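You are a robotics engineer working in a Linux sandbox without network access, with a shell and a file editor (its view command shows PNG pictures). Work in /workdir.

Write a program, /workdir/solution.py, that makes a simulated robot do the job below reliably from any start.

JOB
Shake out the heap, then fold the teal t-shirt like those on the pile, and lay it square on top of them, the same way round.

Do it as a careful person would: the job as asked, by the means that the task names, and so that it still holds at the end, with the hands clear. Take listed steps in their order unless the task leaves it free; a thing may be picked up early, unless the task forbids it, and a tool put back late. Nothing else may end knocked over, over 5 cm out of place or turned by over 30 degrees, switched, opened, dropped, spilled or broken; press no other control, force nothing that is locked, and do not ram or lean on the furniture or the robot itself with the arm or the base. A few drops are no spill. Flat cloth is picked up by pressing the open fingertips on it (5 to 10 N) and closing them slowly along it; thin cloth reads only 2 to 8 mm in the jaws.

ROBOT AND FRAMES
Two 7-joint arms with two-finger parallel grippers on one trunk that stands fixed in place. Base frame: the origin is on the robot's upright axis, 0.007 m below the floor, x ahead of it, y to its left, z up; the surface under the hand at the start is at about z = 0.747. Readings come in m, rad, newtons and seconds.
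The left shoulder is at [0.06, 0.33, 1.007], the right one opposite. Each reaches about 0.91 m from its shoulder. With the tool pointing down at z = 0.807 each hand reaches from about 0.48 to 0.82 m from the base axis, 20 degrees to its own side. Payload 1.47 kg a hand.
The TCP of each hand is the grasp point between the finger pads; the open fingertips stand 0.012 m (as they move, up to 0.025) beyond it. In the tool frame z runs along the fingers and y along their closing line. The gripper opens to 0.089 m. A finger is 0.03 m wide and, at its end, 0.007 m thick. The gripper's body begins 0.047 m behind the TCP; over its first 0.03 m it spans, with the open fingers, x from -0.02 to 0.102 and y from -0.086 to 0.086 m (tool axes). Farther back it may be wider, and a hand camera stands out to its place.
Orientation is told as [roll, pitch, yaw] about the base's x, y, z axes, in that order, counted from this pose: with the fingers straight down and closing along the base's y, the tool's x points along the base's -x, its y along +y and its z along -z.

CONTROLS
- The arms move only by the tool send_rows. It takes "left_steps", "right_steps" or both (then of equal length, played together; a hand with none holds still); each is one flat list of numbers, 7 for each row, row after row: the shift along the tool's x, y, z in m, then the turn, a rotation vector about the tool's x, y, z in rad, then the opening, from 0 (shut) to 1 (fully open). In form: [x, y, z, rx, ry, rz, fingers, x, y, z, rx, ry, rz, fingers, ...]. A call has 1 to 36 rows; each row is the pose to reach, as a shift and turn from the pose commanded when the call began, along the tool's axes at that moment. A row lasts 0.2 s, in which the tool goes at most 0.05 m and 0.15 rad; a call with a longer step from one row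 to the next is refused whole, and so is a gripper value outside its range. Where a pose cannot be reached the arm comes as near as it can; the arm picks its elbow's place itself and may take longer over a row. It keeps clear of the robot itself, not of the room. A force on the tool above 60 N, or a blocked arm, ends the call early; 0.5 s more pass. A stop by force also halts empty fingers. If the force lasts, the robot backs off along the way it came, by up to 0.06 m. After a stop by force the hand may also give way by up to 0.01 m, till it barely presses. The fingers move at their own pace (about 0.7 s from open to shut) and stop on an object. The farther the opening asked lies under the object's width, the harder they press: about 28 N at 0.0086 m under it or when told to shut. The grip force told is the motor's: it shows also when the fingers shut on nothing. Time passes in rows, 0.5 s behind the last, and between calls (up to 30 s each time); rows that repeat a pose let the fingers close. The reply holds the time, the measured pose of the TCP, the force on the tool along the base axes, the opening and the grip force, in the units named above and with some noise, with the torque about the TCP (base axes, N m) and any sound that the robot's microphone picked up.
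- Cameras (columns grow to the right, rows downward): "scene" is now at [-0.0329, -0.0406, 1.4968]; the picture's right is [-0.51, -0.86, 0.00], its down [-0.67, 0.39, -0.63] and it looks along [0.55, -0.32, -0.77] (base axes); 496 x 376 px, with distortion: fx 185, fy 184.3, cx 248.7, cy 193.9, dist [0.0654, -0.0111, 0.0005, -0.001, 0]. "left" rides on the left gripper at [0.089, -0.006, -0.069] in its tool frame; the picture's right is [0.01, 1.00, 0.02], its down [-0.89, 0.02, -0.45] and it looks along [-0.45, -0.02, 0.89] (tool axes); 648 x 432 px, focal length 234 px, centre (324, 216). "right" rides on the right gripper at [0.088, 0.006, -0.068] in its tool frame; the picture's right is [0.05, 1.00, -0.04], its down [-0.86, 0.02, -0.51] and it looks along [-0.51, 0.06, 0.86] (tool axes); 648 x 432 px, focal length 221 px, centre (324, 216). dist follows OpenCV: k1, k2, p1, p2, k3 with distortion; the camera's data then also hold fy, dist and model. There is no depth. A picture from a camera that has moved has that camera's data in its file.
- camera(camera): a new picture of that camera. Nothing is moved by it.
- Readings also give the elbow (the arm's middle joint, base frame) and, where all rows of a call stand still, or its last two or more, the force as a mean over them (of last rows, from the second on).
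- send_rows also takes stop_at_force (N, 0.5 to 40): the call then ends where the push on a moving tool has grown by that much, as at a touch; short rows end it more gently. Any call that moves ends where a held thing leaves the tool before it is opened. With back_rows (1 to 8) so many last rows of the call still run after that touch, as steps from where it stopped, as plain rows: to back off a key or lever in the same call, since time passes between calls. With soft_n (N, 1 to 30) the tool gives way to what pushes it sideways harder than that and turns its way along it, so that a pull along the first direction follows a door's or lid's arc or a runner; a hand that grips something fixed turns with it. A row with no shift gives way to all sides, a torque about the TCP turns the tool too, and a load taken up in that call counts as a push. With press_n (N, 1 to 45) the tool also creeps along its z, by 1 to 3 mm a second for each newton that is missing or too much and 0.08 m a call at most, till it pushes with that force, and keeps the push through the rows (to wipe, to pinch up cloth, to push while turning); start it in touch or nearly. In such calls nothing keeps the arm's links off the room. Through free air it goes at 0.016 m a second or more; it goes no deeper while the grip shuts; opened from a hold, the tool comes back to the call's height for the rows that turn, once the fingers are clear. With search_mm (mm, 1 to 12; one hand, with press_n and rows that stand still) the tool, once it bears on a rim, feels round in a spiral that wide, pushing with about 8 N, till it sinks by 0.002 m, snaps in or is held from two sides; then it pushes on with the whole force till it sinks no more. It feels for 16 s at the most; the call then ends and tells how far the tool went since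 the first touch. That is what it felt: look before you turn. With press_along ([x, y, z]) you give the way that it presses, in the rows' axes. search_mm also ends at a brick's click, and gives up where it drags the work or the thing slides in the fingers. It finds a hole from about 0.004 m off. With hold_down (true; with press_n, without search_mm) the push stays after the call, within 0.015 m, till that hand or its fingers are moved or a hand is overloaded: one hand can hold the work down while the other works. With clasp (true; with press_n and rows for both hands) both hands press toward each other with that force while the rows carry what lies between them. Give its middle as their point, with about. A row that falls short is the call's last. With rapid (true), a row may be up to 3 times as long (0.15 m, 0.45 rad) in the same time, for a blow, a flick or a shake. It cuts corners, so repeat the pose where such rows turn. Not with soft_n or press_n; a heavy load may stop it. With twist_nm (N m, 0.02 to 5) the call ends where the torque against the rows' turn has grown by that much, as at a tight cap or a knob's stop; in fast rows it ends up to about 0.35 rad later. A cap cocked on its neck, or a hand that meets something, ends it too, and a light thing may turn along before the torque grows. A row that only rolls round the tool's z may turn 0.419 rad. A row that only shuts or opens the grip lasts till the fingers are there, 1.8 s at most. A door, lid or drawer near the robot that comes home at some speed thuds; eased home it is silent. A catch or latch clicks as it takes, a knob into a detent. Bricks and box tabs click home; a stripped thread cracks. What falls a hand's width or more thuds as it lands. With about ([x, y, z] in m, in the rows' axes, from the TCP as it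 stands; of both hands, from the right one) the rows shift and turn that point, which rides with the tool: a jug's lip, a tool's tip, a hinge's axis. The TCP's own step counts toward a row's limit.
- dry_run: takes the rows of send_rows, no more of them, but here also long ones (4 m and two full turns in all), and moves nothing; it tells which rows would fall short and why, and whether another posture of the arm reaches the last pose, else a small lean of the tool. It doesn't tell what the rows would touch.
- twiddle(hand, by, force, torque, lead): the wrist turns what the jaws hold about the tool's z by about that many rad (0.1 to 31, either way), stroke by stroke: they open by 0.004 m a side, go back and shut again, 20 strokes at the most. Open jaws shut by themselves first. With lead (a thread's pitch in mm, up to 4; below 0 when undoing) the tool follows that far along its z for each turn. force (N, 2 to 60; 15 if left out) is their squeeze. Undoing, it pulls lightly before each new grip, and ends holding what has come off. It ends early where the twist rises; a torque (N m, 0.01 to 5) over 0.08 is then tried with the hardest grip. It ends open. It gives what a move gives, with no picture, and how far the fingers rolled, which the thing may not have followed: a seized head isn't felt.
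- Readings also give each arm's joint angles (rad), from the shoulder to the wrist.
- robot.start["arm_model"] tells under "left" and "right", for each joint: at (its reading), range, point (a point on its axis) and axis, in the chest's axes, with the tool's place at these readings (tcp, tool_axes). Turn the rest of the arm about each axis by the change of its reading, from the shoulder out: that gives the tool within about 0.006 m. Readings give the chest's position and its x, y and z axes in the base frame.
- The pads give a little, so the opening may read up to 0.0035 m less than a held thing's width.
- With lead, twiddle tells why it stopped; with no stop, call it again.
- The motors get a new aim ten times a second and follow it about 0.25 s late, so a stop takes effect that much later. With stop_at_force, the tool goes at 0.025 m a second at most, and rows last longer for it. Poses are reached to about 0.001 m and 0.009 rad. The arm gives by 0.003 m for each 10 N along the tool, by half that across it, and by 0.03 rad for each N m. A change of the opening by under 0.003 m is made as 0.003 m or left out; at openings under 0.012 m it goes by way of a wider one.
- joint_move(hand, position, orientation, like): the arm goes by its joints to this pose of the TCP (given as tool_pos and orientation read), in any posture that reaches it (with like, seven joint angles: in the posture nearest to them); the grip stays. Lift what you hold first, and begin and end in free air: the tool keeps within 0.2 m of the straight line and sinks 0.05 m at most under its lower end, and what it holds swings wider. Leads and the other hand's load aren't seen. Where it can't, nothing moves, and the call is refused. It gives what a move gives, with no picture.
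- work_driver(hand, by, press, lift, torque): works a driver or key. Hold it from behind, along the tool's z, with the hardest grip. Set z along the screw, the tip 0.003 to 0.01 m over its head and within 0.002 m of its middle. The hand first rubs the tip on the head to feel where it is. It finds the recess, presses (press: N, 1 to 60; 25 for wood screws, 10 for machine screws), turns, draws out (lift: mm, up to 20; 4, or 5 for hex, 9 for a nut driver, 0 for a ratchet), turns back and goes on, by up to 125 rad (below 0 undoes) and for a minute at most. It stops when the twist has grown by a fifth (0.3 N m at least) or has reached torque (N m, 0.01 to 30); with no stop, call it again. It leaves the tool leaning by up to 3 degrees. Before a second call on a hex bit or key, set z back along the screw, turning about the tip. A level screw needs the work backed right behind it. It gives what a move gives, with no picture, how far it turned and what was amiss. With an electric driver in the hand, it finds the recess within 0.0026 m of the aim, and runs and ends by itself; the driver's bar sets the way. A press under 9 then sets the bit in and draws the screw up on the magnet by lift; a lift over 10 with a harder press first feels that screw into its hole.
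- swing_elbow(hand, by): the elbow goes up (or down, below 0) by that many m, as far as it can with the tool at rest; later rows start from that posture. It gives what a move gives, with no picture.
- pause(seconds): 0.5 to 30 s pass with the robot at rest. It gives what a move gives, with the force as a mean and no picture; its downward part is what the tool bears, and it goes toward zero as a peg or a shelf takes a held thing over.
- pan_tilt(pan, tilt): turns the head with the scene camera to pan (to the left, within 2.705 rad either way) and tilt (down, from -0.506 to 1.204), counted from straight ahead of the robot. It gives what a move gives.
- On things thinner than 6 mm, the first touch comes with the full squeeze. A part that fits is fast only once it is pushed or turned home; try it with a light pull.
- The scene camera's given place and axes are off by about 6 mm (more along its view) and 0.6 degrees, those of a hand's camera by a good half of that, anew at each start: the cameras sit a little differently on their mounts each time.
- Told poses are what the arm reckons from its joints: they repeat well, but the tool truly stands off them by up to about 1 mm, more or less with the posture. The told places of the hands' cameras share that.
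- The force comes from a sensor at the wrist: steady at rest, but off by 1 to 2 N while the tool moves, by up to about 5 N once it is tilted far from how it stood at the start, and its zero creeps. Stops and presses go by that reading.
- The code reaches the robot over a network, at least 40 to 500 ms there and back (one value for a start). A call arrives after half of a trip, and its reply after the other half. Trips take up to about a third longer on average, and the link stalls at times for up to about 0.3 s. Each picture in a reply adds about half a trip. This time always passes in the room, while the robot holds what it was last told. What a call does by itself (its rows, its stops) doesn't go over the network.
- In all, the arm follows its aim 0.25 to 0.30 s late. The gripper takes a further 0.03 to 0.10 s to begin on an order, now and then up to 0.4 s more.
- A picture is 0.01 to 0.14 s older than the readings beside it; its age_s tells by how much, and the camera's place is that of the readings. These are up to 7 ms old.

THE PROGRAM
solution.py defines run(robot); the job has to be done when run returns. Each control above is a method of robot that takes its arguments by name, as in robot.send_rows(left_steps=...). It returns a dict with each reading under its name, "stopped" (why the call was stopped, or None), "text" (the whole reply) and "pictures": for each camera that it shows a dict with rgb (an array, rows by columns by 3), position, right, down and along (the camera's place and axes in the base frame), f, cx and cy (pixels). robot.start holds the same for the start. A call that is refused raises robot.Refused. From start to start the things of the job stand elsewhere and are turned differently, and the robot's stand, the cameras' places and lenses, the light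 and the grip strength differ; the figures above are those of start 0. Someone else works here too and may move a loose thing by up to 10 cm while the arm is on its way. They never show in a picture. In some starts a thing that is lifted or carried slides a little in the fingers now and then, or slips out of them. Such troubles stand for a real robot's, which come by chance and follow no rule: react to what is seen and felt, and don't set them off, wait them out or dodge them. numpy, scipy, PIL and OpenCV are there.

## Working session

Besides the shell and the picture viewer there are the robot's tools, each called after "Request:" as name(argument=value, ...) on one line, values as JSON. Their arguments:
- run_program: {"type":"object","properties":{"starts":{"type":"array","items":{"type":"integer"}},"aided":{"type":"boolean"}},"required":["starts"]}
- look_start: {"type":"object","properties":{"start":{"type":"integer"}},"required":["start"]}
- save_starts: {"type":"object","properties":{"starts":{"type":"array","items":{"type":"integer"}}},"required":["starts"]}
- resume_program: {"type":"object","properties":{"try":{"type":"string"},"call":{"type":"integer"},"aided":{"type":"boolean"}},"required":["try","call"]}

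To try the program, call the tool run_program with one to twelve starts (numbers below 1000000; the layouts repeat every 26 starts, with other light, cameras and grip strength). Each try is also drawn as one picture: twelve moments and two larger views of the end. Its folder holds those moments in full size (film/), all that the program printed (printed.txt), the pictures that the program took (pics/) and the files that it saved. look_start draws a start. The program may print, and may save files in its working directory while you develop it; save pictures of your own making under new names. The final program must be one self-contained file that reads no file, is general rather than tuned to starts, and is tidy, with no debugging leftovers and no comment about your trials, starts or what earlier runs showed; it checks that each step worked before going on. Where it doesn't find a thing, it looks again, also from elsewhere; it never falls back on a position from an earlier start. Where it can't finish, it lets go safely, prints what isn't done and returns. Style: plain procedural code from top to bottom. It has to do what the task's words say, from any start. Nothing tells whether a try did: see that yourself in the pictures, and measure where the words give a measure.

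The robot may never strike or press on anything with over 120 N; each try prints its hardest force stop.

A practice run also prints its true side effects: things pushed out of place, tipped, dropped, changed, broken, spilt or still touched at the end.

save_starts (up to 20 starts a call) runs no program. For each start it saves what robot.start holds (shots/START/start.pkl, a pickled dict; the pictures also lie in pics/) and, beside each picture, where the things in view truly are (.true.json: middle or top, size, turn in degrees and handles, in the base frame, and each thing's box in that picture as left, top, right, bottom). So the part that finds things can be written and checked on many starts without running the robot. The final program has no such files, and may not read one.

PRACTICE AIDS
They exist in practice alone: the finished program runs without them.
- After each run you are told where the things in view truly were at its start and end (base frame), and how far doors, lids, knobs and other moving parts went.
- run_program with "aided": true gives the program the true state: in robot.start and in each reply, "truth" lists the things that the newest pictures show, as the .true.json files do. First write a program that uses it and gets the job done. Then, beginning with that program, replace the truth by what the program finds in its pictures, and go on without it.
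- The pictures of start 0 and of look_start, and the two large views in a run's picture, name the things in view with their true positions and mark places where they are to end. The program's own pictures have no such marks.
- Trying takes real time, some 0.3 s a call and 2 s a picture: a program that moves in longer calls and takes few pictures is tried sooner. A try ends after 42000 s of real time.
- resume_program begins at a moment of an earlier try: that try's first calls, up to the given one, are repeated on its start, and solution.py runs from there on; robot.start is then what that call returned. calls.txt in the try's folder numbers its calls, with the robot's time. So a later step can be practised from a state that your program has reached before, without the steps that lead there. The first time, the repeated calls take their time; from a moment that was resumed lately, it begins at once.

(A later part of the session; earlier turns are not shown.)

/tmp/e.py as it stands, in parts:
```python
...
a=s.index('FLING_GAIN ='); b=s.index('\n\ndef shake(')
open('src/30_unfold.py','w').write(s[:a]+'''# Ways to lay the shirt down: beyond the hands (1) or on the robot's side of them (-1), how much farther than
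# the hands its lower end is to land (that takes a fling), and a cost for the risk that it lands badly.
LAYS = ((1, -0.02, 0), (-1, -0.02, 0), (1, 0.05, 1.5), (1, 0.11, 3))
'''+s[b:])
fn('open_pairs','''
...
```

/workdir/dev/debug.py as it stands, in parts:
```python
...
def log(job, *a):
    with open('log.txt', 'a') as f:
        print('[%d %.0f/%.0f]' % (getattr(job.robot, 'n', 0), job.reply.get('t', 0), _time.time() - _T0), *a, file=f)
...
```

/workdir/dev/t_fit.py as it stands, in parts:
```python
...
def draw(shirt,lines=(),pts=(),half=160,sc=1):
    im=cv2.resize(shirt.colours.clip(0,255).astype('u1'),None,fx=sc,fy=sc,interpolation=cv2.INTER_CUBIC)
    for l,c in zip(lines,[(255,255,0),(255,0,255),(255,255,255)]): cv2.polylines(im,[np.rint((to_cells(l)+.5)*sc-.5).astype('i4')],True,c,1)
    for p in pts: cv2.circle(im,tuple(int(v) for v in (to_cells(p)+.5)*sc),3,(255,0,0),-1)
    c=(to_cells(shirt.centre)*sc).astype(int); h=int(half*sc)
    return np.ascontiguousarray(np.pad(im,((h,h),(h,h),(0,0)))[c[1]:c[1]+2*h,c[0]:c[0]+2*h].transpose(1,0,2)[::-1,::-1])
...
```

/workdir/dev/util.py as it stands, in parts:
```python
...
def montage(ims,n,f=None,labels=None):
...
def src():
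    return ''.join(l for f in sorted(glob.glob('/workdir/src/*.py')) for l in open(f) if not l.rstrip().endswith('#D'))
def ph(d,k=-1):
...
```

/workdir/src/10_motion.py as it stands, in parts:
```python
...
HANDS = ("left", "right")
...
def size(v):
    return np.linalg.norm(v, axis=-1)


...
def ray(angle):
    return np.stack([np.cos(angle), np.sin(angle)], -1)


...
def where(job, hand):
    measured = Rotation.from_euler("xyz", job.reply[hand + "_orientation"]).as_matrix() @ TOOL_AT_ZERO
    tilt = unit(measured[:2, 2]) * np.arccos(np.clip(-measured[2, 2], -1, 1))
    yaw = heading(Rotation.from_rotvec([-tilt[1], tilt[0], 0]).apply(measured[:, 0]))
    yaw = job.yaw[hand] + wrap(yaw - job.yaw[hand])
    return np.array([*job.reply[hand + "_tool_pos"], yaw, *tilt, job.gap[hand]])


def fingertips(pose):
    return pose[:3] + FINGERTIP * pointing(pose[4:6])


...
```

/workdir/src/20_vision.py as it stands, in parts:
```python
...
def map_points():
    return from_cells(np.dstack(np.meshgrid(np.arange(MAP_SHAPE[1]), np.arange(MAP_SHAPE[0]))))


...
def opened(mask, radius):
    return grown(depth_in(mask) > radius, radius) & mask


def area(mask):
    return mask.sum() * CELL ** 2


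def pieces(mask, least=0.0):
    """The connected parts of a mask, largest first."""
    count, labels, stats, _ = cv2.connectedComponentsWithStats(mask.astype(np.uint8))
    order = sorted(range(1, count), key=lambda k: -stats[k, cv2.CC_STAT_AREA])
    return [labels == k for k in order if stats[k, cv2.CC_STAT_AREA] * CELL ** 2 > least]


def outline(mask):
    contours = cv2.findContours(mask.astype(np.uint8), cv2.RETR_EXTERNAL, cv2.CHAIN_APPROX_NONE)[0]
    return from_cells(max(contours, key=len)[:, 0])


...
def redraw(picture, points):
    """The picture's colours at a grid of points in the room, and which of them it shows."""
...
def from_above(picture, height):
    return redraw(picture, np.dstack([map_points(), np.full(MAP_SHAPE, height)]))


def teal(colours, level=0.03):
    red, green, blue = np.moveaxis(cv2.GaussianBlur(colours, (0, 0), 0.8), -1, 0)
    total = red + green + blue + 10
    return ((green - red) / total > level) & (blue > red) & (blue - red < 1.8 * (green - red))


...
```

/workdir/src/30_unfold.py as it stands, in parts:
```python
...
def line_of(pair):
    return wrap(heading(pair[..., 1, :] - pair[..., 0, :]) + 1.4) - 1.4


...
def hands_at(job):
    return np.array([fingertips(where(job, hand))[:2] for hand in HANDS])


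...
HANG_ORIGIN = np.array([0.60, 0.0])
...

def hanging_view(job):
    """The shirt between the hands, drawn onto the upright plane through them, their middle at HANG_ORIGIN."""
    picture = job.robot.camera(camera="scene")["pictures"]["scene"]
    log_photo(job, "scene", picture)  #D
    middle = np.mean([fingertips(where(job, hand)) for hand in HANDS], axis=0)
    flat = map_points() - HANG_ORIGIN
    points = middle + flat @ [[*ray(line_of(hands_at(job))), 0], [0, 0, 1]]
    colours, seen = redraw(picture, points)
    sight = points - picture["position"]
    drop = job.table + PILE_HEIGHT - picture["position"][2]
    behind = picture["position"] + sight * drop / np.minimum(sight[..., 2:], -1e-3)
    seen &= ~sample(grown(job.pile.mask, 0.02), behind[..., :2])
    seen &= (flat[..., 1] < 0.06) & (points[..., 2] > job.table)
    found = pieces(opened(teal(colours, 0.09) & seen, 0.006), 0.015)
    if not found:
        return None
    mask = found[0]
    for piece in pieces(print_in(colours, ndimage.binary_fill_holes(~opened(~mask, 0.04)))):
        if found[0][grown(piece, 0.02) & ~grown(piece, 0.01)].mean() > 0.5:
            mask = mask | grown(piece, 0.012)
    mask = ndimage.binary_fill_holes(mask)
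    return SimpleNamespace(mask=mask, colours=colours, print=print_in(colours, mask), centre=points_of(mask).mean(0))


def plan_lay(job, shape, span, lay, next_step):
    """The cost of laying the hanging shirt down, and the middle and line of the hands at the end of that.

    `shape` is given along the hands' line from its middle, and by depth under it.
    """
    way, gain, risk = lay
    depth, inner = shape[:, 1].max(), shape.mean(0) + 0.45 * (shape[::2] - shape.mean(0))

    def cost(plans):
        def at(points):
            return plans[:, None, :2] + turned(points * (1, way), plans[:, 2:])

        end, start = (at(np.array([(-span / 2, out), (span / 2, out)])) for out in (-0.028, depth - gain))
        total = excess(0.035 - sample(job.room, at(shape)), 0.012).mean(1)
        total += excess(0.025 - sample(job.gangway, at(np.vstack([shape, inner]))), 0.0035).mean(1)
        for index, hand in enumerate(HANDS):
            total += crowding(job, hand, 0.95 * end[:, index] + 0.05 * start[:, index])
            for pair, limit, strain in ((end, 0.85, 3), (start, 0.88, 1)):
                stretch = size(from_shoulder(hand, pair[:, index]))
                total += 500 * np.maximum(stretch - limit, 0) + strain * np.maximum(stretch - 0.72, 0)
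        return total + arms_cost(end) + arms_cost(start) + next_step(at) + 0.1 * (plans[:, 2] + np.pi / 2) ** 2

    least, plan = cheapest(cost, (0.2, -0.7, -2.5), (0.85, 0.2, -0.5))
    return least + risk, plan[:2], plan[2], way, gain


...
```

```bash
cd /workdir && MARK=1 python3 dev/seq.py 1.1 6 0.3 033_start184:11:22; grep -E "HANG|LAY|OPEN|PAIR|CREASED" runs/033_start184/log.txt | cut -c1-200
```

```text
[43 125/977] PAIR 'ends' [ 0.529 -0.182  0.52  -0.606]
[49 145/1225] HANG span 0.47003538734770917 open 0.5732007886953664 error 0.013067563470653878 print 0.0 ['hem', 'hem', 'sleeves', 'sleeves']
[49 145/1226] LAY 1.5174062717625127e-10 [ 0.603 -0.319] -1.5707573728955826 way -1 gain -0.02 depth 0.2699999999999999 span 0.45803538734770916 [2.5 0.  4.  5.5]
[54 163/1361] CREASED 0.00324005430835119 [('hem', 0.3), ('hem', 153.5), ('sleeves', 0.2), ('sleeves', 587.2)]
[54 163/1361] PAIR 'hem' [ 0.369 -0.152  0.353 -0.416]
[60 187/1621] HANG span 0.3042232832695766 open 0.5292200679154343 print 0.0
[60 187/1622] LAY 0.28857134552026215 [ 0.713 -0.272] -1.2749175921529625 way -1 gain -0.02 depth 0.40499999999999986 span 0.2922232832695766 [2.593 0.289 4.026 5.501]
[65 207/1781] OPEN? [0.4   1.108 0.133 0.168] error 0.002427222 print 0.0027919999999999998
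[65 207/1781] PAIR 'sleeves' [ 0.417 -0.192  0.53  -0.524]
[71 232/2137] HANG span 0.45238826084600514 open 0.6111567532040749 error 0.010035895017352917 print 0.0 ['hem', 'hem', 'sleeves', 'sleeves']
[71 232/2138] LAY 8.786449729354151e-09 [ 0.603 -0.31 ] -1.5704999073331645 way -1 gain -0.02 depth 0.2819999999999999 span 0.44038826084600513 [2.5 0.  4.  5.5]
[77 254/2287] CREASED 0.0015714909479037874 [('hem', 0.1), ('hem', 156.7), ('sleeves', 0.4), ('sleeves', 594.8)]
[77 254/2287] PAIR 'hem' [ 0.347 -0.165  0.354 -0.444]
[83 276/2535] HANG span 0.2813116448302081 open 0.44843356336948187 print 0.0
[83 276/2536] LAY 0.2862775074471408 [ 0.718 -0.271] -1.3126221720193563 way -1 gain -0.02 depth 0.40499999999999986 span 0.2693116448302081 [2.599 0.286 4.037 5.502]
[89 296/2660] OPEN? [0.719 1.345 0.133 0.158] error 0.003007085 print 0.004052
[89 296/2660] PAIR 'sleeves' [ 0.448 -0.213  0.538 -0.502]
[95 321/3146] HANG span 0.3427424635238533 open 0.47817395114470373 error 0.018903053171452775 print 0.0 ['hem', 'hem']
[95 321/3147] LAY 7.108487106727414e-06 [ 0.611 -0.265] -1.5623651423545422 way -1 gain -0.02 depth 0.2599999999999999 span 0.3307424635238533 [2.5 0.  4.  5.5]
[101 341/3327] CREASED 0.006551352952778984 [('hem', 0.0), ('hem', 149.9), ('sleeves', 1.6), ('sleeves', 484.4)]
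[101 341/3327] PAIR 'hem' [ 0.366 -0.115  0.376 -0.394]
[107 364/3600] HANG span 0.29384586793948575 open 0.5225106802497536 print 0.0
[107 364/3600] LAY 0.28728611084079797 [ 0.714 -0.266] -1.2906577049247256 way -1 gain -0.02 depth 0.40499999999999986 span 0.28184586793948574 [2.595 0.287 4.031 5.501]
[112 384/3726] OPEN? [0.719 0.854 0.213 0.221] error 0.0034704735 print 0.003372
[112 384/3726] PAIR 'sleeves' [ 0.437 -0.163  0.535 -0.513]
[118 409/4092] HANG span 0.45424383594675305 open 0.6169076569175156 error 0.009105530974665528 print 9.2e-05 ['hem', 'hem', 'sleeves', 'sleeves']
[118 409/4092] LAY 0.0002584928536277951 [ 0.606 -0.3  ] -1.519954134313868 way -1 gain -0.02 depth 0.2799999999999999 span 0.44224383594675304 [2.5   0.    4.    5.501]
[124 430/4236] CREASED 0.0023841249258944605 [('hem', 0.0), ('hem', 170.5), ('sleeves', 0.2), ('sleeves', 608.4)]
[124 430/4236] PAIR 'hem' [ 0.345 -0.192  0.366 -0.476]
[130 454/4494] HANG span 0.3009880263245971 open 0.5033957717165078 print 0.0
[130 454/4494] LAY 0.29121637083188023 [ 0.714 -0.274] -1.283524913621448 way -1 gain -0.02 depth 0.40499999999999986 span 0.2889880263245971 [2.593 0.291 4.028 5.501]
[135 474/4617] OPEN? [0.586 1.38  0.133 0.221] error 0.0024318544 print 0.003904
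[135 474/4617] PAIR 'sleeves' [ 0.466 -0.191  0.52  -0.525]
[141 498/4997] HANG span 0.38059035787012346 open 0.4764760652864497 error 0.017194726261575255 print 0.0 ['hem', 'hem']
[141 498/4997] LAY 0.00017547432800537284 [ 0.613 -0.286] -1.5289066707918482 way -1 gain -0.02 depth 0.2539999999999999 span 0.36859035787012345 [2.5 0.  4.  5.5]
[146 518/5159] CREASED 0.005127299577093058 [('hem', 0.0), ('hem', 152.0), ('sleeves', 3.5), ('sleeves', 697.4)]
[146 518/5159] PAIR 'hem' [ 0.39  -0.103  0.372 -0.387]
[152 542/5371] HANG span 0.3039218034718255 open 0.5216343520648482 print 0.0
[152 542/5371] LAY 0.28802345747215397 [ 0.714 -0.273] -1.2774827486156353 way -1 gain -0.02 depth 0.40499999999999986 span 0.2919218034718255 [2.592 0.288 4.027 5.501]
[159 562/5469] OPEN? [0.667 0.89  0.2   0.263] error 0.0028515873 print 0.003388
[159 562/5469] PAIR 'sleeves' [ 0.449 -0.182  0.505 -0.502]
[165 585/5709] HANG span 0.3573818500637555 open 0.4584839522401139 error 0.016031866386711793 print 5.6e-05 ['hem', 'hem', 'sleeves', 'sleeves']
[165 585/5709] LAY 0.0012811372515961863 [ 0.6   -0.307] -1.457608993069069 way -1 gain -0.02 depth 0.24599999999999989 span 0.3453818500637555 [2.501 0.001 4.    5.5  ]
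```

View /workdir/view/a.png

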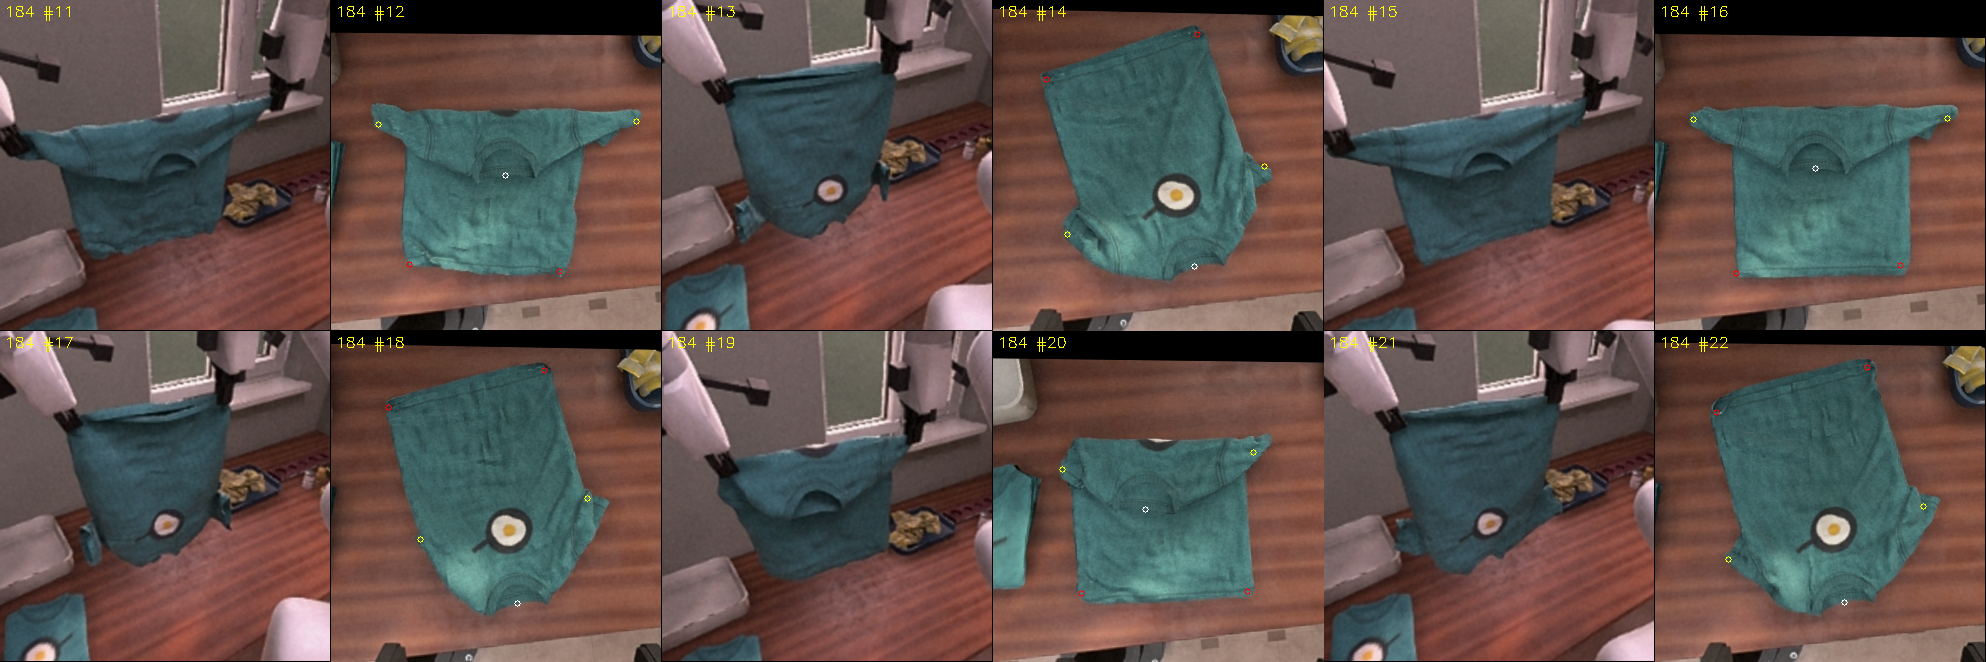

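```bash
cd /workdir && ls runs/033_start184/m*hang* | head -4; cat dev/t_fit.py | head -60; ls dev; python3 -c "
from PIL import Image
import glob
fs=sorted(glob.glob('runs/033_start184/m*hang*'))[1:6:2]
ims=[Image.open(f) for f in fs]
W=sum(i.width for i in ims);H=max(i.height for i in ims)
o=Image.new('RGB',(W,H));x=0
for i in ims:o.paste(i,(x,0));x+=i.width
o.save('view/a.png')"
```

```text
runs/033_start184/m011_04_hang.jpg
runs/033_start184/m013_05_hang.jpg
runs/033_start184/m015_07_hang.jpg
runs/033_start184/m017_08_hang.jpg
from util import *
exec(src())
def draw(shirt,lines=(),pts=(),half=160,sc=1):
    im=cv2.resize(shirt.colours.clip(0,255).astype('u1'),None,fx=sc,fy=sc,interpolation=cv2.INTER_CUBIC)
    for l,c in zip(lines,[(255,255,0),(255,0,255),(255,255,255)]): cv2.polylines(im,[np.rint((to_cells(l)+.5)*sc-.5).astype('i4')],True,c,1)
    for p in pts: cv2.circle(im,tuple(int(v) for v in (to_cells(p)+.5)*sc),3,(255,0,0),-1)
    c=(to_cells(shirt.centre)*sc).astype(int); h=int(half*sc)
    return np.ascontiguousarray(np.pad(im,((h,h),(h,h),(0,0)))[c[1]:c[1]+2*h,c[0]:c[0]+2*h].transpose(1,0,2)[::-1,::-1])
if __name__=='__main__':
    ims=[];L=[]
    for s in (0,1,2,3,5,8,9,10,12):
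        job,p,T=ph(f'006_start{s}')
        sh=shirt_in(job,p); t=time.time()
        a=fit_cut(sh,True); b=fit_cut(sh,False)
        print(s,a.error,b.error,time.time()-t,area(sh.mask)/area(CUT_MASK),T['lies_open'],sh.whole)
        ims.append(draw(sh,[placed(a,CUT_EDGE)],[q[:2] for q in T['own_corners']]));L.append(s)
    job,p,T=ph('006_start6'); ims.append(cv2.resize(p['rgb'],(320,213)));L.append(6)
    job,p,T=ph('006_start9'); ims.append(cv2.resize(p['rgb'],(320,213)));L.append(9)
    montage(ims,4,'view/a.png',L)
a.py
data.py
debug.py
e1.py
e2.py
e3.py
e4.py
e5.py
e6.py
ed.py
edit1.py
edit2.py
edit3.py
edit4.py
edit5.py
edit6.py
ends.py
fin.py
key.sh
lg.sh
lib0.py
mock.py
mock2.py
names.py
pinches.py
raw.py
rawm.py
res.py
seq.py
show.py
sides.py
story.py
t_edge.py
t_edge2.py
t_end.py
t_fit.py
t_flow.py
t_gap.py
t_hang.py
t_hem.py
t_land.py
t_lay.py
t_lean.py
t_map.py
t_moved.py
t_on.py
t_open.py
t_open2.py
t_pile.py
t_pk.py
t_pl.py
t_plan.py
t_rec.py
t_slide.py
t_survey.py
t_thick.py
t_tr.py
t_up.py
util.py
variant.py
x.py
x_arms.py
x_arms2.py
x_direct.py
x_final.py
xx.py
```

View /workdir/view/a.png

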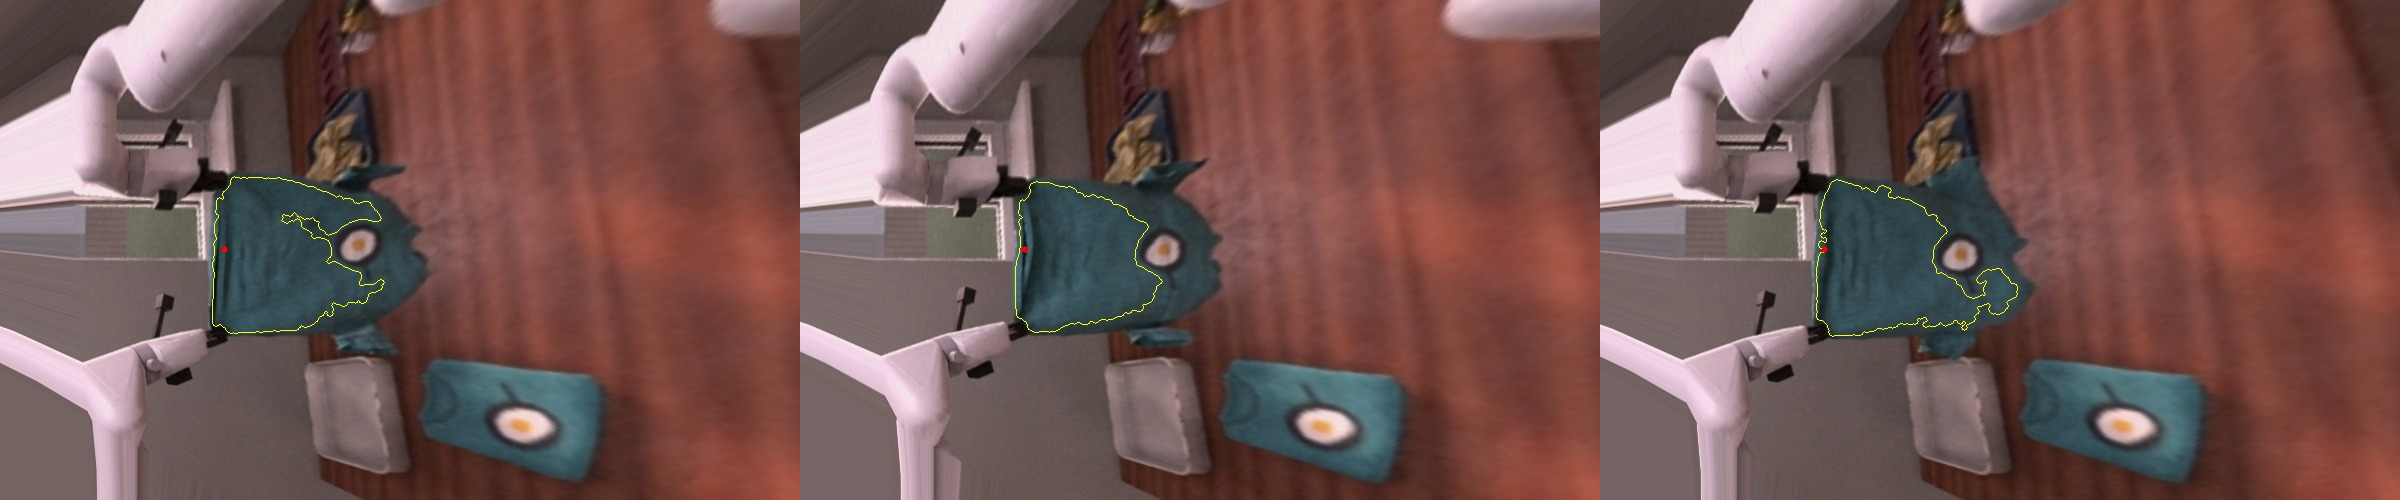

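```bash
cd /workdir && cat dev/util.py | head -60; cat dev/t_hang.py | head -40; cat dev/debug.py; nproc; du -sh runs; df -h . | tail -1
```

```text
import numpy as np, cv2, pickle, json, glob
def proj(p,P):
    d=np.asarray(P,float)-p['position']
    z=d@p['along']; x=d@p['right']/z; y=d@p['down']/z
    if 'dist' in p:
        k1,k2,p1,p2,k3=p['dist'][:5]; r2=x*x+y*y; g=1+k1*r2+k2*r2*r2+k3*r2**3
        x,y=x*g+2*p1*x*y+p2*(r2+2*x*x), y*g+p1*(r2+2*y*y)+2*p2*x*y
    return np.stack([p['cx']+p['f']*x,p['cy']+p.get('fy',p['f'])*y],-1),z
def ortho(p,z,x0=0.15,x1=0.95,y0=-0.9,y1=0.4,res=0.002):
    X,Y=np.meshgrid(np.arange(x1,x0,-res),np.arange(y1,y0,-res),indexing='ij')
    uv,d=proj(p,np.stack([X,Y,X*0+z],-1)); uv[d<0]=-1
    return cv2.remap(p['rgb'],uv[...,0].astype('f4'),uv[...,1].astype('f4'),cv2.INTER_LINEAR)
def loadpic(f):
    p=json.load(open(f.replace('.png','.json')))
    p={k:(np.array(v) if isinstance(v,list) else v) for k,v in p.items()}
    p['rgb']=cv2.imread(f)[...,::-1].copy(); return p
def montage(ims,n,f=None,labels=None):
    h=max(i.shape[0] for i in ims); w=max(i.shape[1] for i in ims)
    m=np.zeros((h*((len(ims)+n-1)//n),w*n,3),'u1')
    for k,i in enumerate(ims):
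        if i.ndim==2: i=np.dstack([i]*3)
        m[k//n*h:k//n*h+i.shape[0],k%n*w:k%n*w+i.shape[1]]=i
        if labels: cv2.putText(m,str(labels[k]),(k%n*w+4,k//n*h+16),0,0.5,(255,255,0),1)
    if f: cv2.imwrite(f,m[...,::-1])
    return m
import gzip,re,os,sys,time
from types import SimpleNamespace
def src():
    return ''.join(l for f in sorted(glob.glob('/workdir/src/*.py')) for l in open(f) if not l.rstrip().endswith('#D'))
def ph(d,k=-1):
    f=sorted(glob.glob(f'/workdir/runs/{d}/ph*.pkl'))[k] if k<0 else f'/workdir/runs/{d}/ph{k:03d}.pkl'
    P=pickle.load(gzip.open(f)); job=SimpleNamespace(**P['job']); job.reply=P['reply']
    if hasattr(job,'pile'):
        free=job.free&~job.pile.mask
        job.room=(cv2.distanceTransform(free.astype('u1'),2,5)-cv2.distanceTransform((~free).astype('u1'),2,5))*.002
        job.elbowroom=cv2.distanceTransform((~(job.top&~job.free)).astype('u1'),2,5)*.002
        ob=job.top&~free; job.gangway=(cv2.distanceTransform((~ob).astype('u1'),2,5)-cv2.distanceTransform(ob.astype('u1'),2,5))*.002
    T=[t for t in P['truth'] if t['name']=='teal t-shirt']
    return job,P['picture'],(T[0] if T else None)
np.set_printoptions(precision=3,suppress=True,linewidth=200)
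from t_fit import *
import t_fit
ims=[];L=[]
for d in sorted(glob.glob('runs/%s_*'%sys.argv[1])):
    for f in sorted(glob.glob(d+'/ph*.pkl'))[::-1]:
        P=pickle.load(gzip.open(f))
        if P['hand']!='scene': continue
        job,p,T=ph(d[5:],int(f[-7:-4]))
        job.robot=SimpleNamespace(camera=lambda camera:dict(pictures=dict(scene=p)))
        h=hanging_view(job)
        if not h: print(d,'none');break
        span=hand_line(job)[2]-.015
        fl=lambda q:(q-HANG_ORIGIN-(span/2,0))*(1,-1)
        fit=fit_cut(h,True)
        pairs=[(r,fl(a),fl(b)) for r,a,b,_ in open_pairs(fit)]
        t=time.time();pl=plan_lay(job,fl(outline(h.mask)[::12]),span,pairs,[1,-1])
        print(d,round(fit.error,4),area(h.print),[n for *_,n in open_pairs(fit)],pl,round(time.time()-t,1))
        break

import time as _time, pickle as _pickle, traceback as _tb
_T0 = _time.time()
_N = [0]
np.set_printoptions(precision=3, suppress=True, linewidth=200)
def log(job, *a):
    with open('log.txt', 'a') as f:
        print('[%d %.0f/%.0f]' % (getattr(job.robot, 'n', 0), job.reply.get('t', 0), _time.time() - _T0), *a, file=f)
def log_move(job, paths, options):
    r = job.reply
    s = ' '.join('%s %s F%s g%.1f:%.0f' % (h[0], where(job, h)[:6], r[h + '_ft_force'], 1000 * r[h + '_finger_gap'], r[h + '_grasp_force']) for h in paths)
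    extra = [l for l in r['text'].split('\n') if not l.startswith(('t:', 'left_', 'right_', 'chest', 'head', 'stops so far', 'left joints', 'right joints'))]
    log(job, ' mv', s, options or '', ('!! %s %s' % (r['stopped'], extra)) if r['stopped'] or extra else '')
def log_photo(job, hand, picture):
    _N[0] += 1
    T = [t for t in getattr(job.robot, 'truth', None) or [] if 't-shirt' in t['name']]
    st = {k: v for k, v in vars(job).items() if k not in ('robot', 'reply', 'room', 'gangway', 'elbowroom')}
    import gzip
    _pickle.dump(dict(hand=hand, picture=picture, truth=T, job=st, call=job.robot.n, reply={k: v for k, v in job.reply.items() if k != 'pictures'}), gzip.open('ph%03d.pkl' % _N[0], 'wb', 1))
    t = [t for t in T if t['name'] == 'teal t-shirt']
    log(job, 'photo', _N[0], hand, {k: t[0].get(k) for k in ('own_corners', 'neck', 'lies_open', 'top_z')} if t else '')
def log_map(job, name, colours, masks=(), points=(), lines=()):
    im = colours.clip(0, 255).astype('u1').copy()
    cols = [(255, 255, 0), (255, 0, 255), (0, 255, 0), (255, 128, 0), (255, 255, 255)]
    for m, c in zip(masks, cols):
        cv2.drawContours(im, cv2.findContours(m.astype('u1'), cv2.RETR_LIST, cv2.CHAIN_APPROX_NONE)[0], -1, c, 1)
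    for l in lines:
        cv2.polylines(im, [np.rint(to_cells(l)).astype('i4')], False, (255, 255, 255), 1)
    for k, p in enumerate(points):
        cv2.circle(im, tuple(int(v) for v in np.rint(to_cells(p[:2]))), 3, [(255, 0, 0), (0, 0, 255), (0, 255, 0), (255, 0, 255)][k % 4], -1)
    im = im.transpose(1, 0, 2)[::-1, ::-1, ::-1]
    _N.append(0)
    cv2.imwrite('m%03d_%02d_%s.jpg' % (_N[0], len(_N), name), im, [cv2.IMWRITE_JPEG_QUALITY, 92])
class _Wrap:
    def __init__(s, r, n=0):
        s.r = r; s.n = n; s.start = r.start; s.Refused = r.Refused; s.truth = r.start.get('truth')
    def __getattr__(s, k):
        def f(**kw):
            out = getattr(s.r, k)(**kw)
            s.n += 1
            if k == 'camera': s.truth = out.get('truth')
            return out
        return f
_run = run
def run(robot):
    try:
        _run(_Wrap(robot))
    except Exception:
        open('log.txt', 'a').write(_tb.format_exc())
        print(_tb.format_exc()[-60:])
2
3.3G	runs
/dev/vda        252G  4.8G   77G   6% /
```

```bash
cd /workdir && cat > dev/t_col.py <<'E'
from t_fit import *
rows=[]
seen_s=set()
for d in sorted(glob.glob('runs/0*_start*'))[::-1]:
    s=int(d.split('start')[1])
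    if s in seen_s or not os.path.exists(d+'/log.txt') or int(d[5:8])<20: continue
    L=[l for l in open(d+'/log.txt') if ' photo ' in l]
    sc=[int(l.split(' photo ')[1].split()[0]) for l in L if ' scene' in l]
    if not sc: continue
    seen_s.add(s)
    job,p,T=ph(d[5:],sc[0])
    middle = np.mean([fingertips(where(job, hand)) for hand in HANDS], axis=0)
    flat = map_points() - HANG_ORIGIN
    points = middle + flat @ [[*ray(line_of(hands_at(job))), 0], [0, 0, 1]]
    colours, seen = redraw(p, points)
    c=np.median(colours[(abs(flat[...,0])<0.08)&(abs(flat[...,1]+0.07)<0.03)],axis=0)
    job2,p2,_=ph(d[5:],3)
    col,_=from_above(p2,job.table+.036)
    c2=np.median(col[job.pile.mask],axis=0)
    f=lambda c:'%s t=%.3f b=%.2f'%(c,(c[1]-c[0])/(c.sum()+10),(c[2]-c[0])/(c[1]-c[0]))
    print(s,f(c),'|',f(c2))
E
python3 dev/t_col.py | sort -t= -k2 -n | awk 'NR<=10 || NR%8==0'; python3 dev/t_col.py | sed 's/.*| //' | sort -t= -k2 -n | awk 'NR<=6 || NR%12==0';  python3 dev/t_col.py | sed 's/.*| //' | sort -t= -k3 -n | tail -5
```

```text
55 [73. 87. 83.] t=0.055 b=0.71 | [ 68. 131. 133.] t=0.184 b=1.03
85 [64. 86. 83.] t=0.091 b=0.86 | [ 68. 122. 121.] t=0.168 b=0.98
159 [46.  63.  60.5] t=0.095 b=0.85 | [ 58. 104.  94.] t=0.173 b=0.78
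184 [43. 61. 67.] t=0.099 b=1.33 | [54. 81. 81.] t=0.119 b=1.00
188 [56. 81. 82.] t=0.109 b=1.04 | [ 64. 103. 111.] t=0.135 b=1.21
79 [55. 79. 75.] t=0.110 b=0.83 | [ 61. 109. 103.] t=0.170 b=0.88
111 [56. 83. 77.] t=0.119 b=0.78 | [ 89. 139. 139.] t=0.133 b=1.00
1 [40. 61. 64.] t=0.120 b=1.14 | [25. 24. 19.] t=-0.013 b=6.00
108 [56. 83. 76.] t=0.120 b=0.74 | [ 55. 100. 110.] t=0.164 b=1.22
113 [50. 76. 78.] t=0.121 b=1.08 | [ 71. 120. 128.] t=0.149 b=1.16
167 [58. 90. 89.] t=0.130 b=0.97 | [ 68. 122. 115.] t=0.171 b=0.87
115 [56. 90. 96.] t=0.135 b=1.18 | [ 82. 154. 157.] t=0.179 b=1.04
57 [56. 90. 83.] t=0.142 b=0.79 | [ 65. 126. 124.] t=0.188 b=0.97
105 [55. 91. 88.] t=0.148 b=0.92 | [ 71. 125. 123.] t=0.164 b=0.96
63 [56. 96. 89.] t=0.159 b=0.82 | [ 53. 104.  98.] t=0.192 b=0.88
183 [56. 99. 96.] t=0.165 b=0.93 | [60. 97. 92.] t=0.143 b=0.86
192 [53. 98. 96.] t=0.175 b=0.96 | [ 57. 116. 113.] t=0.199 b=0.95
[25. 24. 19.] t=-0.013 b=6.00
[54. 81. 81.] t=0.119 b=1.00
[ 68. 106. 108.] t=0.130 b=1.05
[ 77. 119. 117.] t=0.130 b=0.95
[ 86. 131. 119.] t=0.130 b=0.73
[62. 96. 93.] t=0.130 b=0.91
[ 64. 102.  97.] t=0.139 b=0.87
[ 77. 133. 132.] t=0.159 b=0.98
[ 86. 152. 142.] t=0.169 b=0.85
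[ 63. 116. 112.] t=0.176 b=0.92
[ 69. 137. 141.] t=0.190 b=1.06
[ 71. 120. 128.] t=0.149 b=1.16
[ 64. 103. 111.] t=0.135 b=1.21
[ 55. 100. 110.] t=0.164 b=1.22
[ 82. 140. 153.] t=0.151 b=1.22
[25. 24. 19.] t=-0.013 b=6.00
```

```bash
cd /workdir && cp -r src old/src_033 && cat dev/ed.py && cat > dev/t_hang2.py <<'E'
from t_fit import *
old=hanging_view
s=src(); s=s[s.index('def hanging_view'):s.index('def plan_lay')]
s=s.replace("    found = pieces(opened(teal(colours, 0.09) & seen, 0.006), 0.015)\n","""    sure = teal(colours) & (size(flat + (0, 0.07)) < 0.07)
    cast = np.median(colours[sure], axis=0) / (56, 90, 88) if sure.any() else 1
    found = pieces(opened(teal(colours / cast, 0.07) & seen, 0.006), 0.015)
""")
exec(s)
res=[]
seen_s=set()
for d in sorted(glob.glob('runs/0*_start*'))[::-1]:
    s=int(d.split('start')[1])
    if s in seen_s or not os.path.exists(d+'/log.txt') or int(d[5:8])<20: continue
    L=[l for l in open(d+'/log.txt') if ' photo ' in l]
    sc=[int(l.split(' photo ')[1].split()[0]) for l in L if ' scene' in l]
    if not sc: continue
    seen_s.add(s)
    best=None
    for k in sc[:1]+sc[-3:]:
        job,p,T=ph(d[5:],k)
        job.robot=SimpleNamespace(camera=lambda camera:dict(pictures=dict(scene=p)))
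        a,b=old(job),hanging_view(job)
        if not a or not b: print(d,k,bool(a),bool(b)); continue
        r=(area(a.mask^b.mask),s,k,draw(b,[outline(a.mask),outline(b.mask)]),area(a.print),area(b.print))
        if (area(a.print)>.0004)!=(area(b.print)>.0004): print('print',s,k,r[4:])
        if not best or r[0]>best[0]: best=r
    if best: res.append(best)
res.sort(key=lambda r:-r[0])
montage([r[3] for r in res[:18]],6,'view/a.png',['%d #%d'%r[1:3] for r in res[:18]])
E
python3 dev/t_hang2.py
```

```text
import re
def sub(f,a,b,n=1):
    f='/workdir/src/'+f if '/' not in f else f
    s=open(f).read(); assert a in s,(f,a); assert n==0 or s.count(a)==n,(f,a,s.count(a)); open(f,'w').write(s.replace(a,b))
def fn(name,new):
    """replace the top-level function `name` wherever it is in src/"""
    import glob
    for f in sorted(glob.glob('/workdir/src/*.py')):
        s=open(f).read()
        m=re.search(r'^def %s\(.*?(?=^\S|\Z)'%name,s+'',re.S|re.M)
        if m:
            old=m.group(0); tail=old[len(old.rstrip('\n')):]
            open(f,'w').write(s.replace(old,new.strip('\n')+tail if new.strip() else '')); return
    raise KeyError(name)
print 188 35 (np.float64(0.0), np.float64(0.002676))
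print 187 12 (np.float64(0.0), np.float64(0.0007559999999999999))
print 187 38 (np.float64(0.0), np.float64(0.001952))
print 184 29 (np.float64(0.0), np.float64(0.0031))
print 158 36 (np.float64(0.0), np.float64(0.002084))
print 141 11 (np.float64(0.0), np.float64(0.0021479999999999997))
print 140 34 (np.float64(0.0028799999999999997), np.float64(0.0))
print 138 13 (np.float64(0.0021119999999999997), np.float64(0.0))
print 137 36 (np.float64(0.0), np.float64(0.002484))
print 131 39 (np.float64(0.0), np.float64(0.002564))
print 130 37 (np.float64(0.0), np.float64(0.002188))
runs/029_start114 33 False False
runs/029_start113 35 False True
print 110 9 (np.float64(0.002044), np.float64(0.0))
print 110 9 (np.float64(0.002044), np.float64(0.0))
runs/029_start109 38 False False
print 89 7 (np.float64(0.0011359999999999999), np.float64(0.0))
runs/028_start88 31 False False
runs/028_start87 44 False False
print 86 36 (np.float64(0.0), np.float64(0.00394))
print 85 7 (np.float64(0.0), np.float64(0.001532))
print 78 29 (np.float64(0.00017199999999999998), np.float64(0.000432))
runs/024_start1 8 False True
runs/024_start1 8 False True
runs/024_start1 10 False False
```

View /workdir/view/a.png

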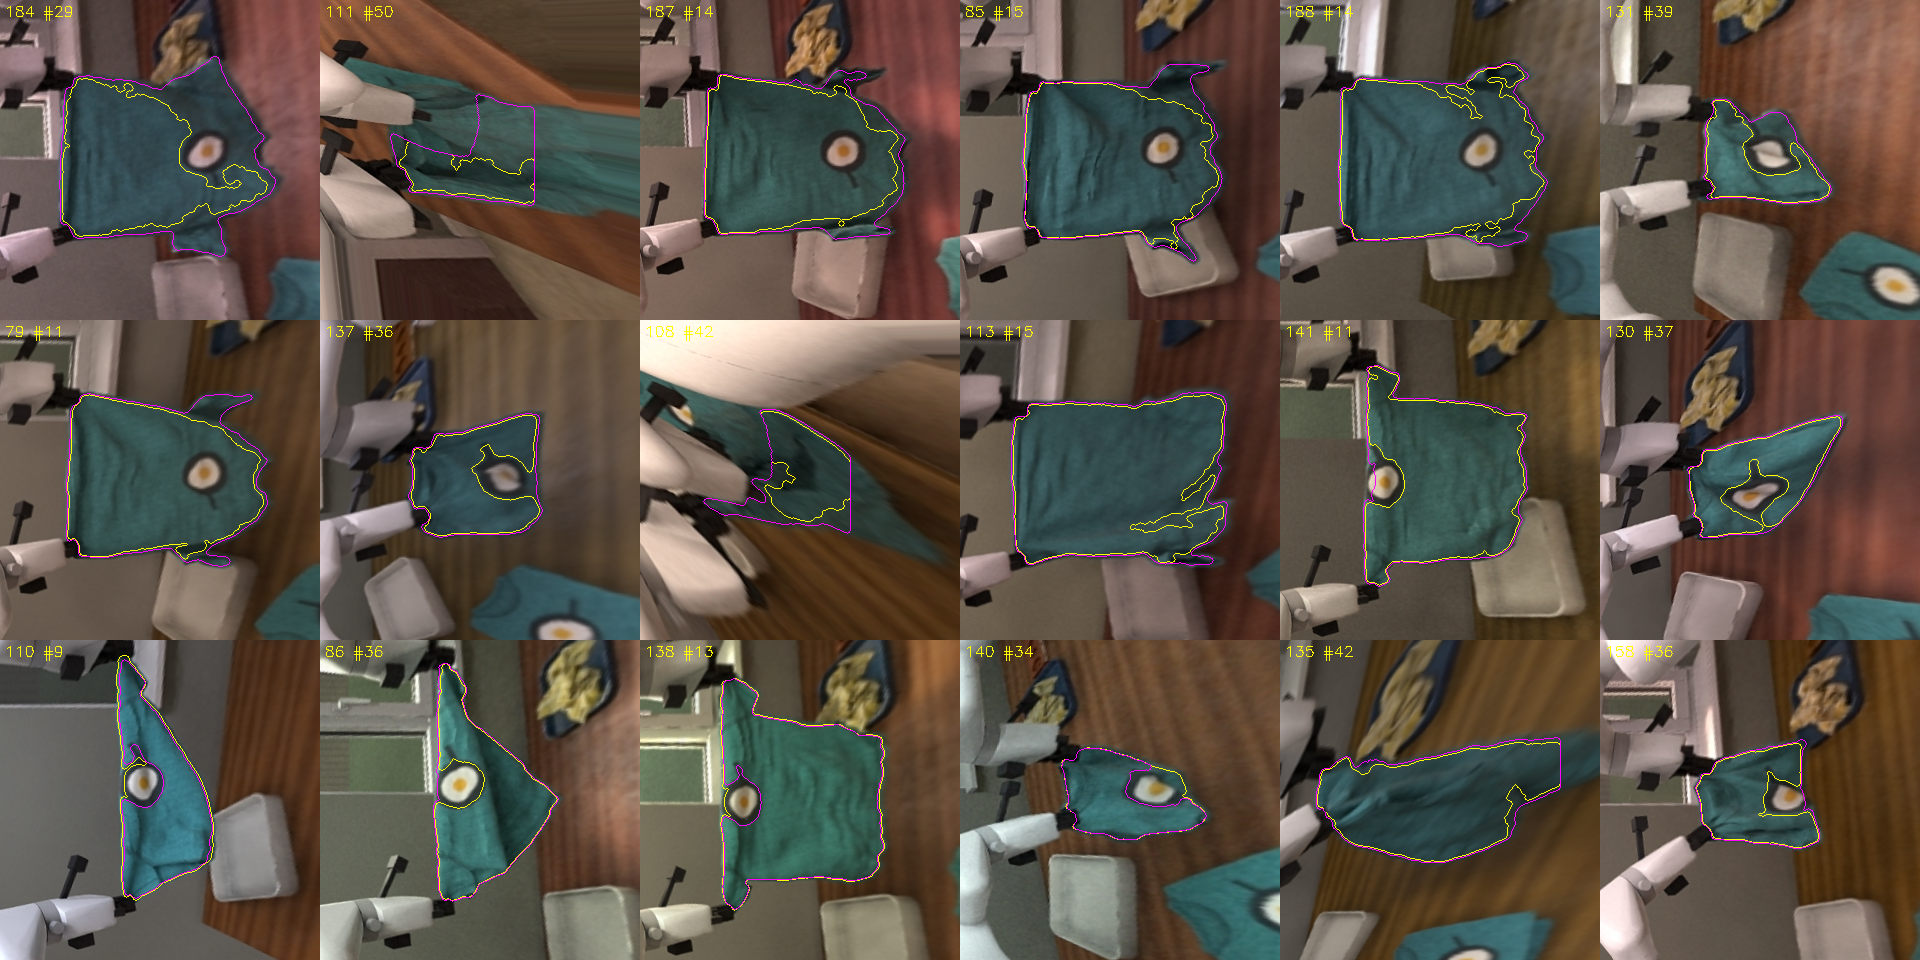

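```bash
cd /workdir && MARK=1 python3 dev/seq.py 1.1 6 0.3 033_start186:8:31; grep -E "HANG|OPEN|PAIR|CREASED|ROPE|SINGLE|!!" runs/033_start186/log.txt | cut -c1-170 | grep -v stop_at
```

```text
[27 54/48] SINGLE tip [ 0.546 -0.354] 0.020000001415610313
[35 88/487] ROPE 0.3809927511661715 [1.254]
[35 88/487] SINGLE end [ 0.49  -0.366] 0.005673688607418237
[44 125/914] CREASED 0.010092507716622094 [('sleeves', 1260.0), ('sleeves', 0.0)]
[44 125/914] PAIR 'sleeves' [ 0.504 -0.313  0.582 -0.748]
[48 147/1173]  mv l [ 0.492  0.011  1.298 -1.573  0.29  -0.165] F[0.4, -0.2, -0.4] g2.3:28 r [ 0.498 -0.458  1.296 -1.57   0.129 -0.014] F[-0.1, 0.3, -0.1] g4.0:27 {'stop
[50 150/1219] HANG span 0.464208273190022 open 0.49871289297842036 error 0.011091497551227411 print 0.0 ['sleeves', 'sleeves']
[55 169/1356] CREASED 0.004092171569979917 [('sleeves', 633.4), ('sleeves', 0.1)]
[55 169/1356] PAIR 'sleeves' [ 0.462 -0.339  0.637 -0.606]
[59 192/1673]  mv l [ 0.493 -0.053  1.296 -1.575  0.313 -0.289] F[0.5, -0.5, -0.6] g3.2:28 r [ 0.499 -0.391  1.295 -1.569  0.087  0.002] F[0.0, 1.1, -0.7] g4.0:28 {'stop_
[61 195/1720] HANG span 0.3315737620984482 open 0.7979515828677839 error 0.010471920161542995 print 0.000676 ['hem', 'hem']
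[68 216/1884] CREASED 0.009642738521520717 [('hem', 109.1), ('hem', 1.5)]
[68 216/1884] ROPE 0.3066730387150881 0.4376664668228398 [112.615   0.702]
[68 216/1884] PAIR 'ends' [ 0.676 -0.207  0.5   -0.608]
[72 237/2165]  mv l [ 0.502  0.013  1.298 -0.812  0.262 -0.22 ] F[0.6, -0.9, -1.3] g4.0:29 r [ 0.497 -0.454  1.296 -1.568  0.138  0.002] F[-0.1, 0.7, 0.1] g4.4:27 {'stop_
[74 240/2218] HANG span 0.46301667274132113 open 0.4651111841384598 error 0.01322022450454663 print 0.0 ['sleeves', 'sleeves']
[79 258/2346] CREASED 0.005421561034166784 [('sleeves', 671.9), ('sleeves', 0.0)]
[79 258/2346] PAIR 'sleeves' [ 0.478 -0.313  0.653 -0.613]
[83 279/2637]  mv l [ 0.494 -0.042  1.297 -1.575  0.286 -0.291] F[0.0, -0.3, -0.8] g3.6:28 r [ 0.499 -0.402  1.296 -1.568  0.082  0.004] F[0.5, -0.1, 0.2] g3.6:28 {'stop_
[85 282/2692] HANG span 0.3523474199883198 open 0.7534779274838427 error 0.011179551004781553 print 0.00023999999999999998 ['hem', 'hem', 'sleeves', 'sleeves']
[90 300/2870] CREASED 0.008862200666093082 []
[90 300/2870] ROPE 0.3824631654182121 0.3414451176324622 [  0.852 145.885]
[90 300/2870] PAIR 'ends' [ 0.706 -0.134  0.516 -0.466]
[94 316/3074]  mv l [ 0.499 -0.025  1.295 -0.893  0.272 -0.303] F[0.3, 0.6, -1.1] g3.6:28 r [ 0.499 -0.418  1.296 -1.576  0.083 -0.079] F[0.2, -0.5, -0.1] g3.2:28 {'stop_
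[96 320/3120] HANG span 0.38741927759938727 open 0.5879614415598642 error 0.010271203742696378 print 0.002924 []
[102 339/3262] CREASED 0.006730737489588238 [('sleeves', 22.3), ('sleeves', 375.1)]
[102 339/3262] ROPE 0.45561441028097016 0.31907800197664105 [ 35.566 225.99 ]
[102 339/3262] SINGLE tip [ 0.796 -0.432] 0.014000000432133675
[110 366/3551] ROPE 0.43630176650661834 [0.706]
[110 366/3551] PAIR 'ends' [ 0.579 -0.302  0.583 -0.738]
[114 388/3862]  mv l [ 0.495  0.013  1.297 -1.44   0.274 -0.205] F[0.0, -0.9, -0.9] g6.8:5 r [ 0.499 -0.458  1.295 -1.567  0.131 -0.007] F[0.4, 1.0, 0.0] g4.4:28 {'stop_a
[116 391/3923] HANG span 0.46572977648349007 open 0.6855898784094643 error 0.005212764368696184 print 0.0 ['hem', 'hem', 'sleeves', 'sleeves']
[121 410/4103] CREASED 0.0031031769382898625 [('hem', 0.0), ('hem', 307.3), ('sleeves', 1.6), ('sleeves', 1183.6)]
[121 410/4103] PAIR 'hem' [ 0.467 -0.274  0.483 -0.545]
[125 431/4322]  mv l [ 0.492 -0.073  1.299 -1.573  0.332 -0.335] F[-0.1, 0.1, -0.8] g3.6:28 r [ 0.499 -0.369  1.297 -1.571  0.075  0.004] F[-0.1, 0.8, -0.4] g6.8:3 {'stop
[127 434/4368] HANG span 0.2875864217382009 open 0.8113429729433672 print 0.002816
[135 456/4489] OPEN? [2.424 2.088 0.28  1.545] error 0.008607732 print 0.0
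[135 456/4489] ROPE 0.33735199440499825 0.4205003987063385 [112.966  28.627]
[135 456/4489] SINGLE tip [ 0.418 -0.264] 0.0028000001329928637
[144 493/4897] ROPE 0.4419423348076404 [0.142]
[144 493/4897] PAIR 'ends' [ 0.472 -0.323  0.584 -0.75 ]
[148 512/5100]  mv l [ 0.493  0.019  1.298 -1.572  0.278 -0.159] F[-0.5, -0.3, -0.8] g3.6:26 r [ 0.497 -0.465  1.297 -1.57   0.136 -0.016] F[0.0, 0.4, -0.2] g3.6:28 {'sto
[150 515/5142] HANG span 0.4804999740915846 open 0.5972998137802608 error 0.005161595766738065 print 0.000124 ['sleeves', 'sleeves']
[159 540/5275] CREASED 0.00527684767759037 [('sleeves', 0.1), ('sleeves', 652.2)]
[159 540/5276] ROPE 0.4615613510473745 0.26881193751992094 [  5.061 368.556]
[159 540/5276] SINGLE tip [ 0.568 -0.28 ] 0.007193800527602434
```

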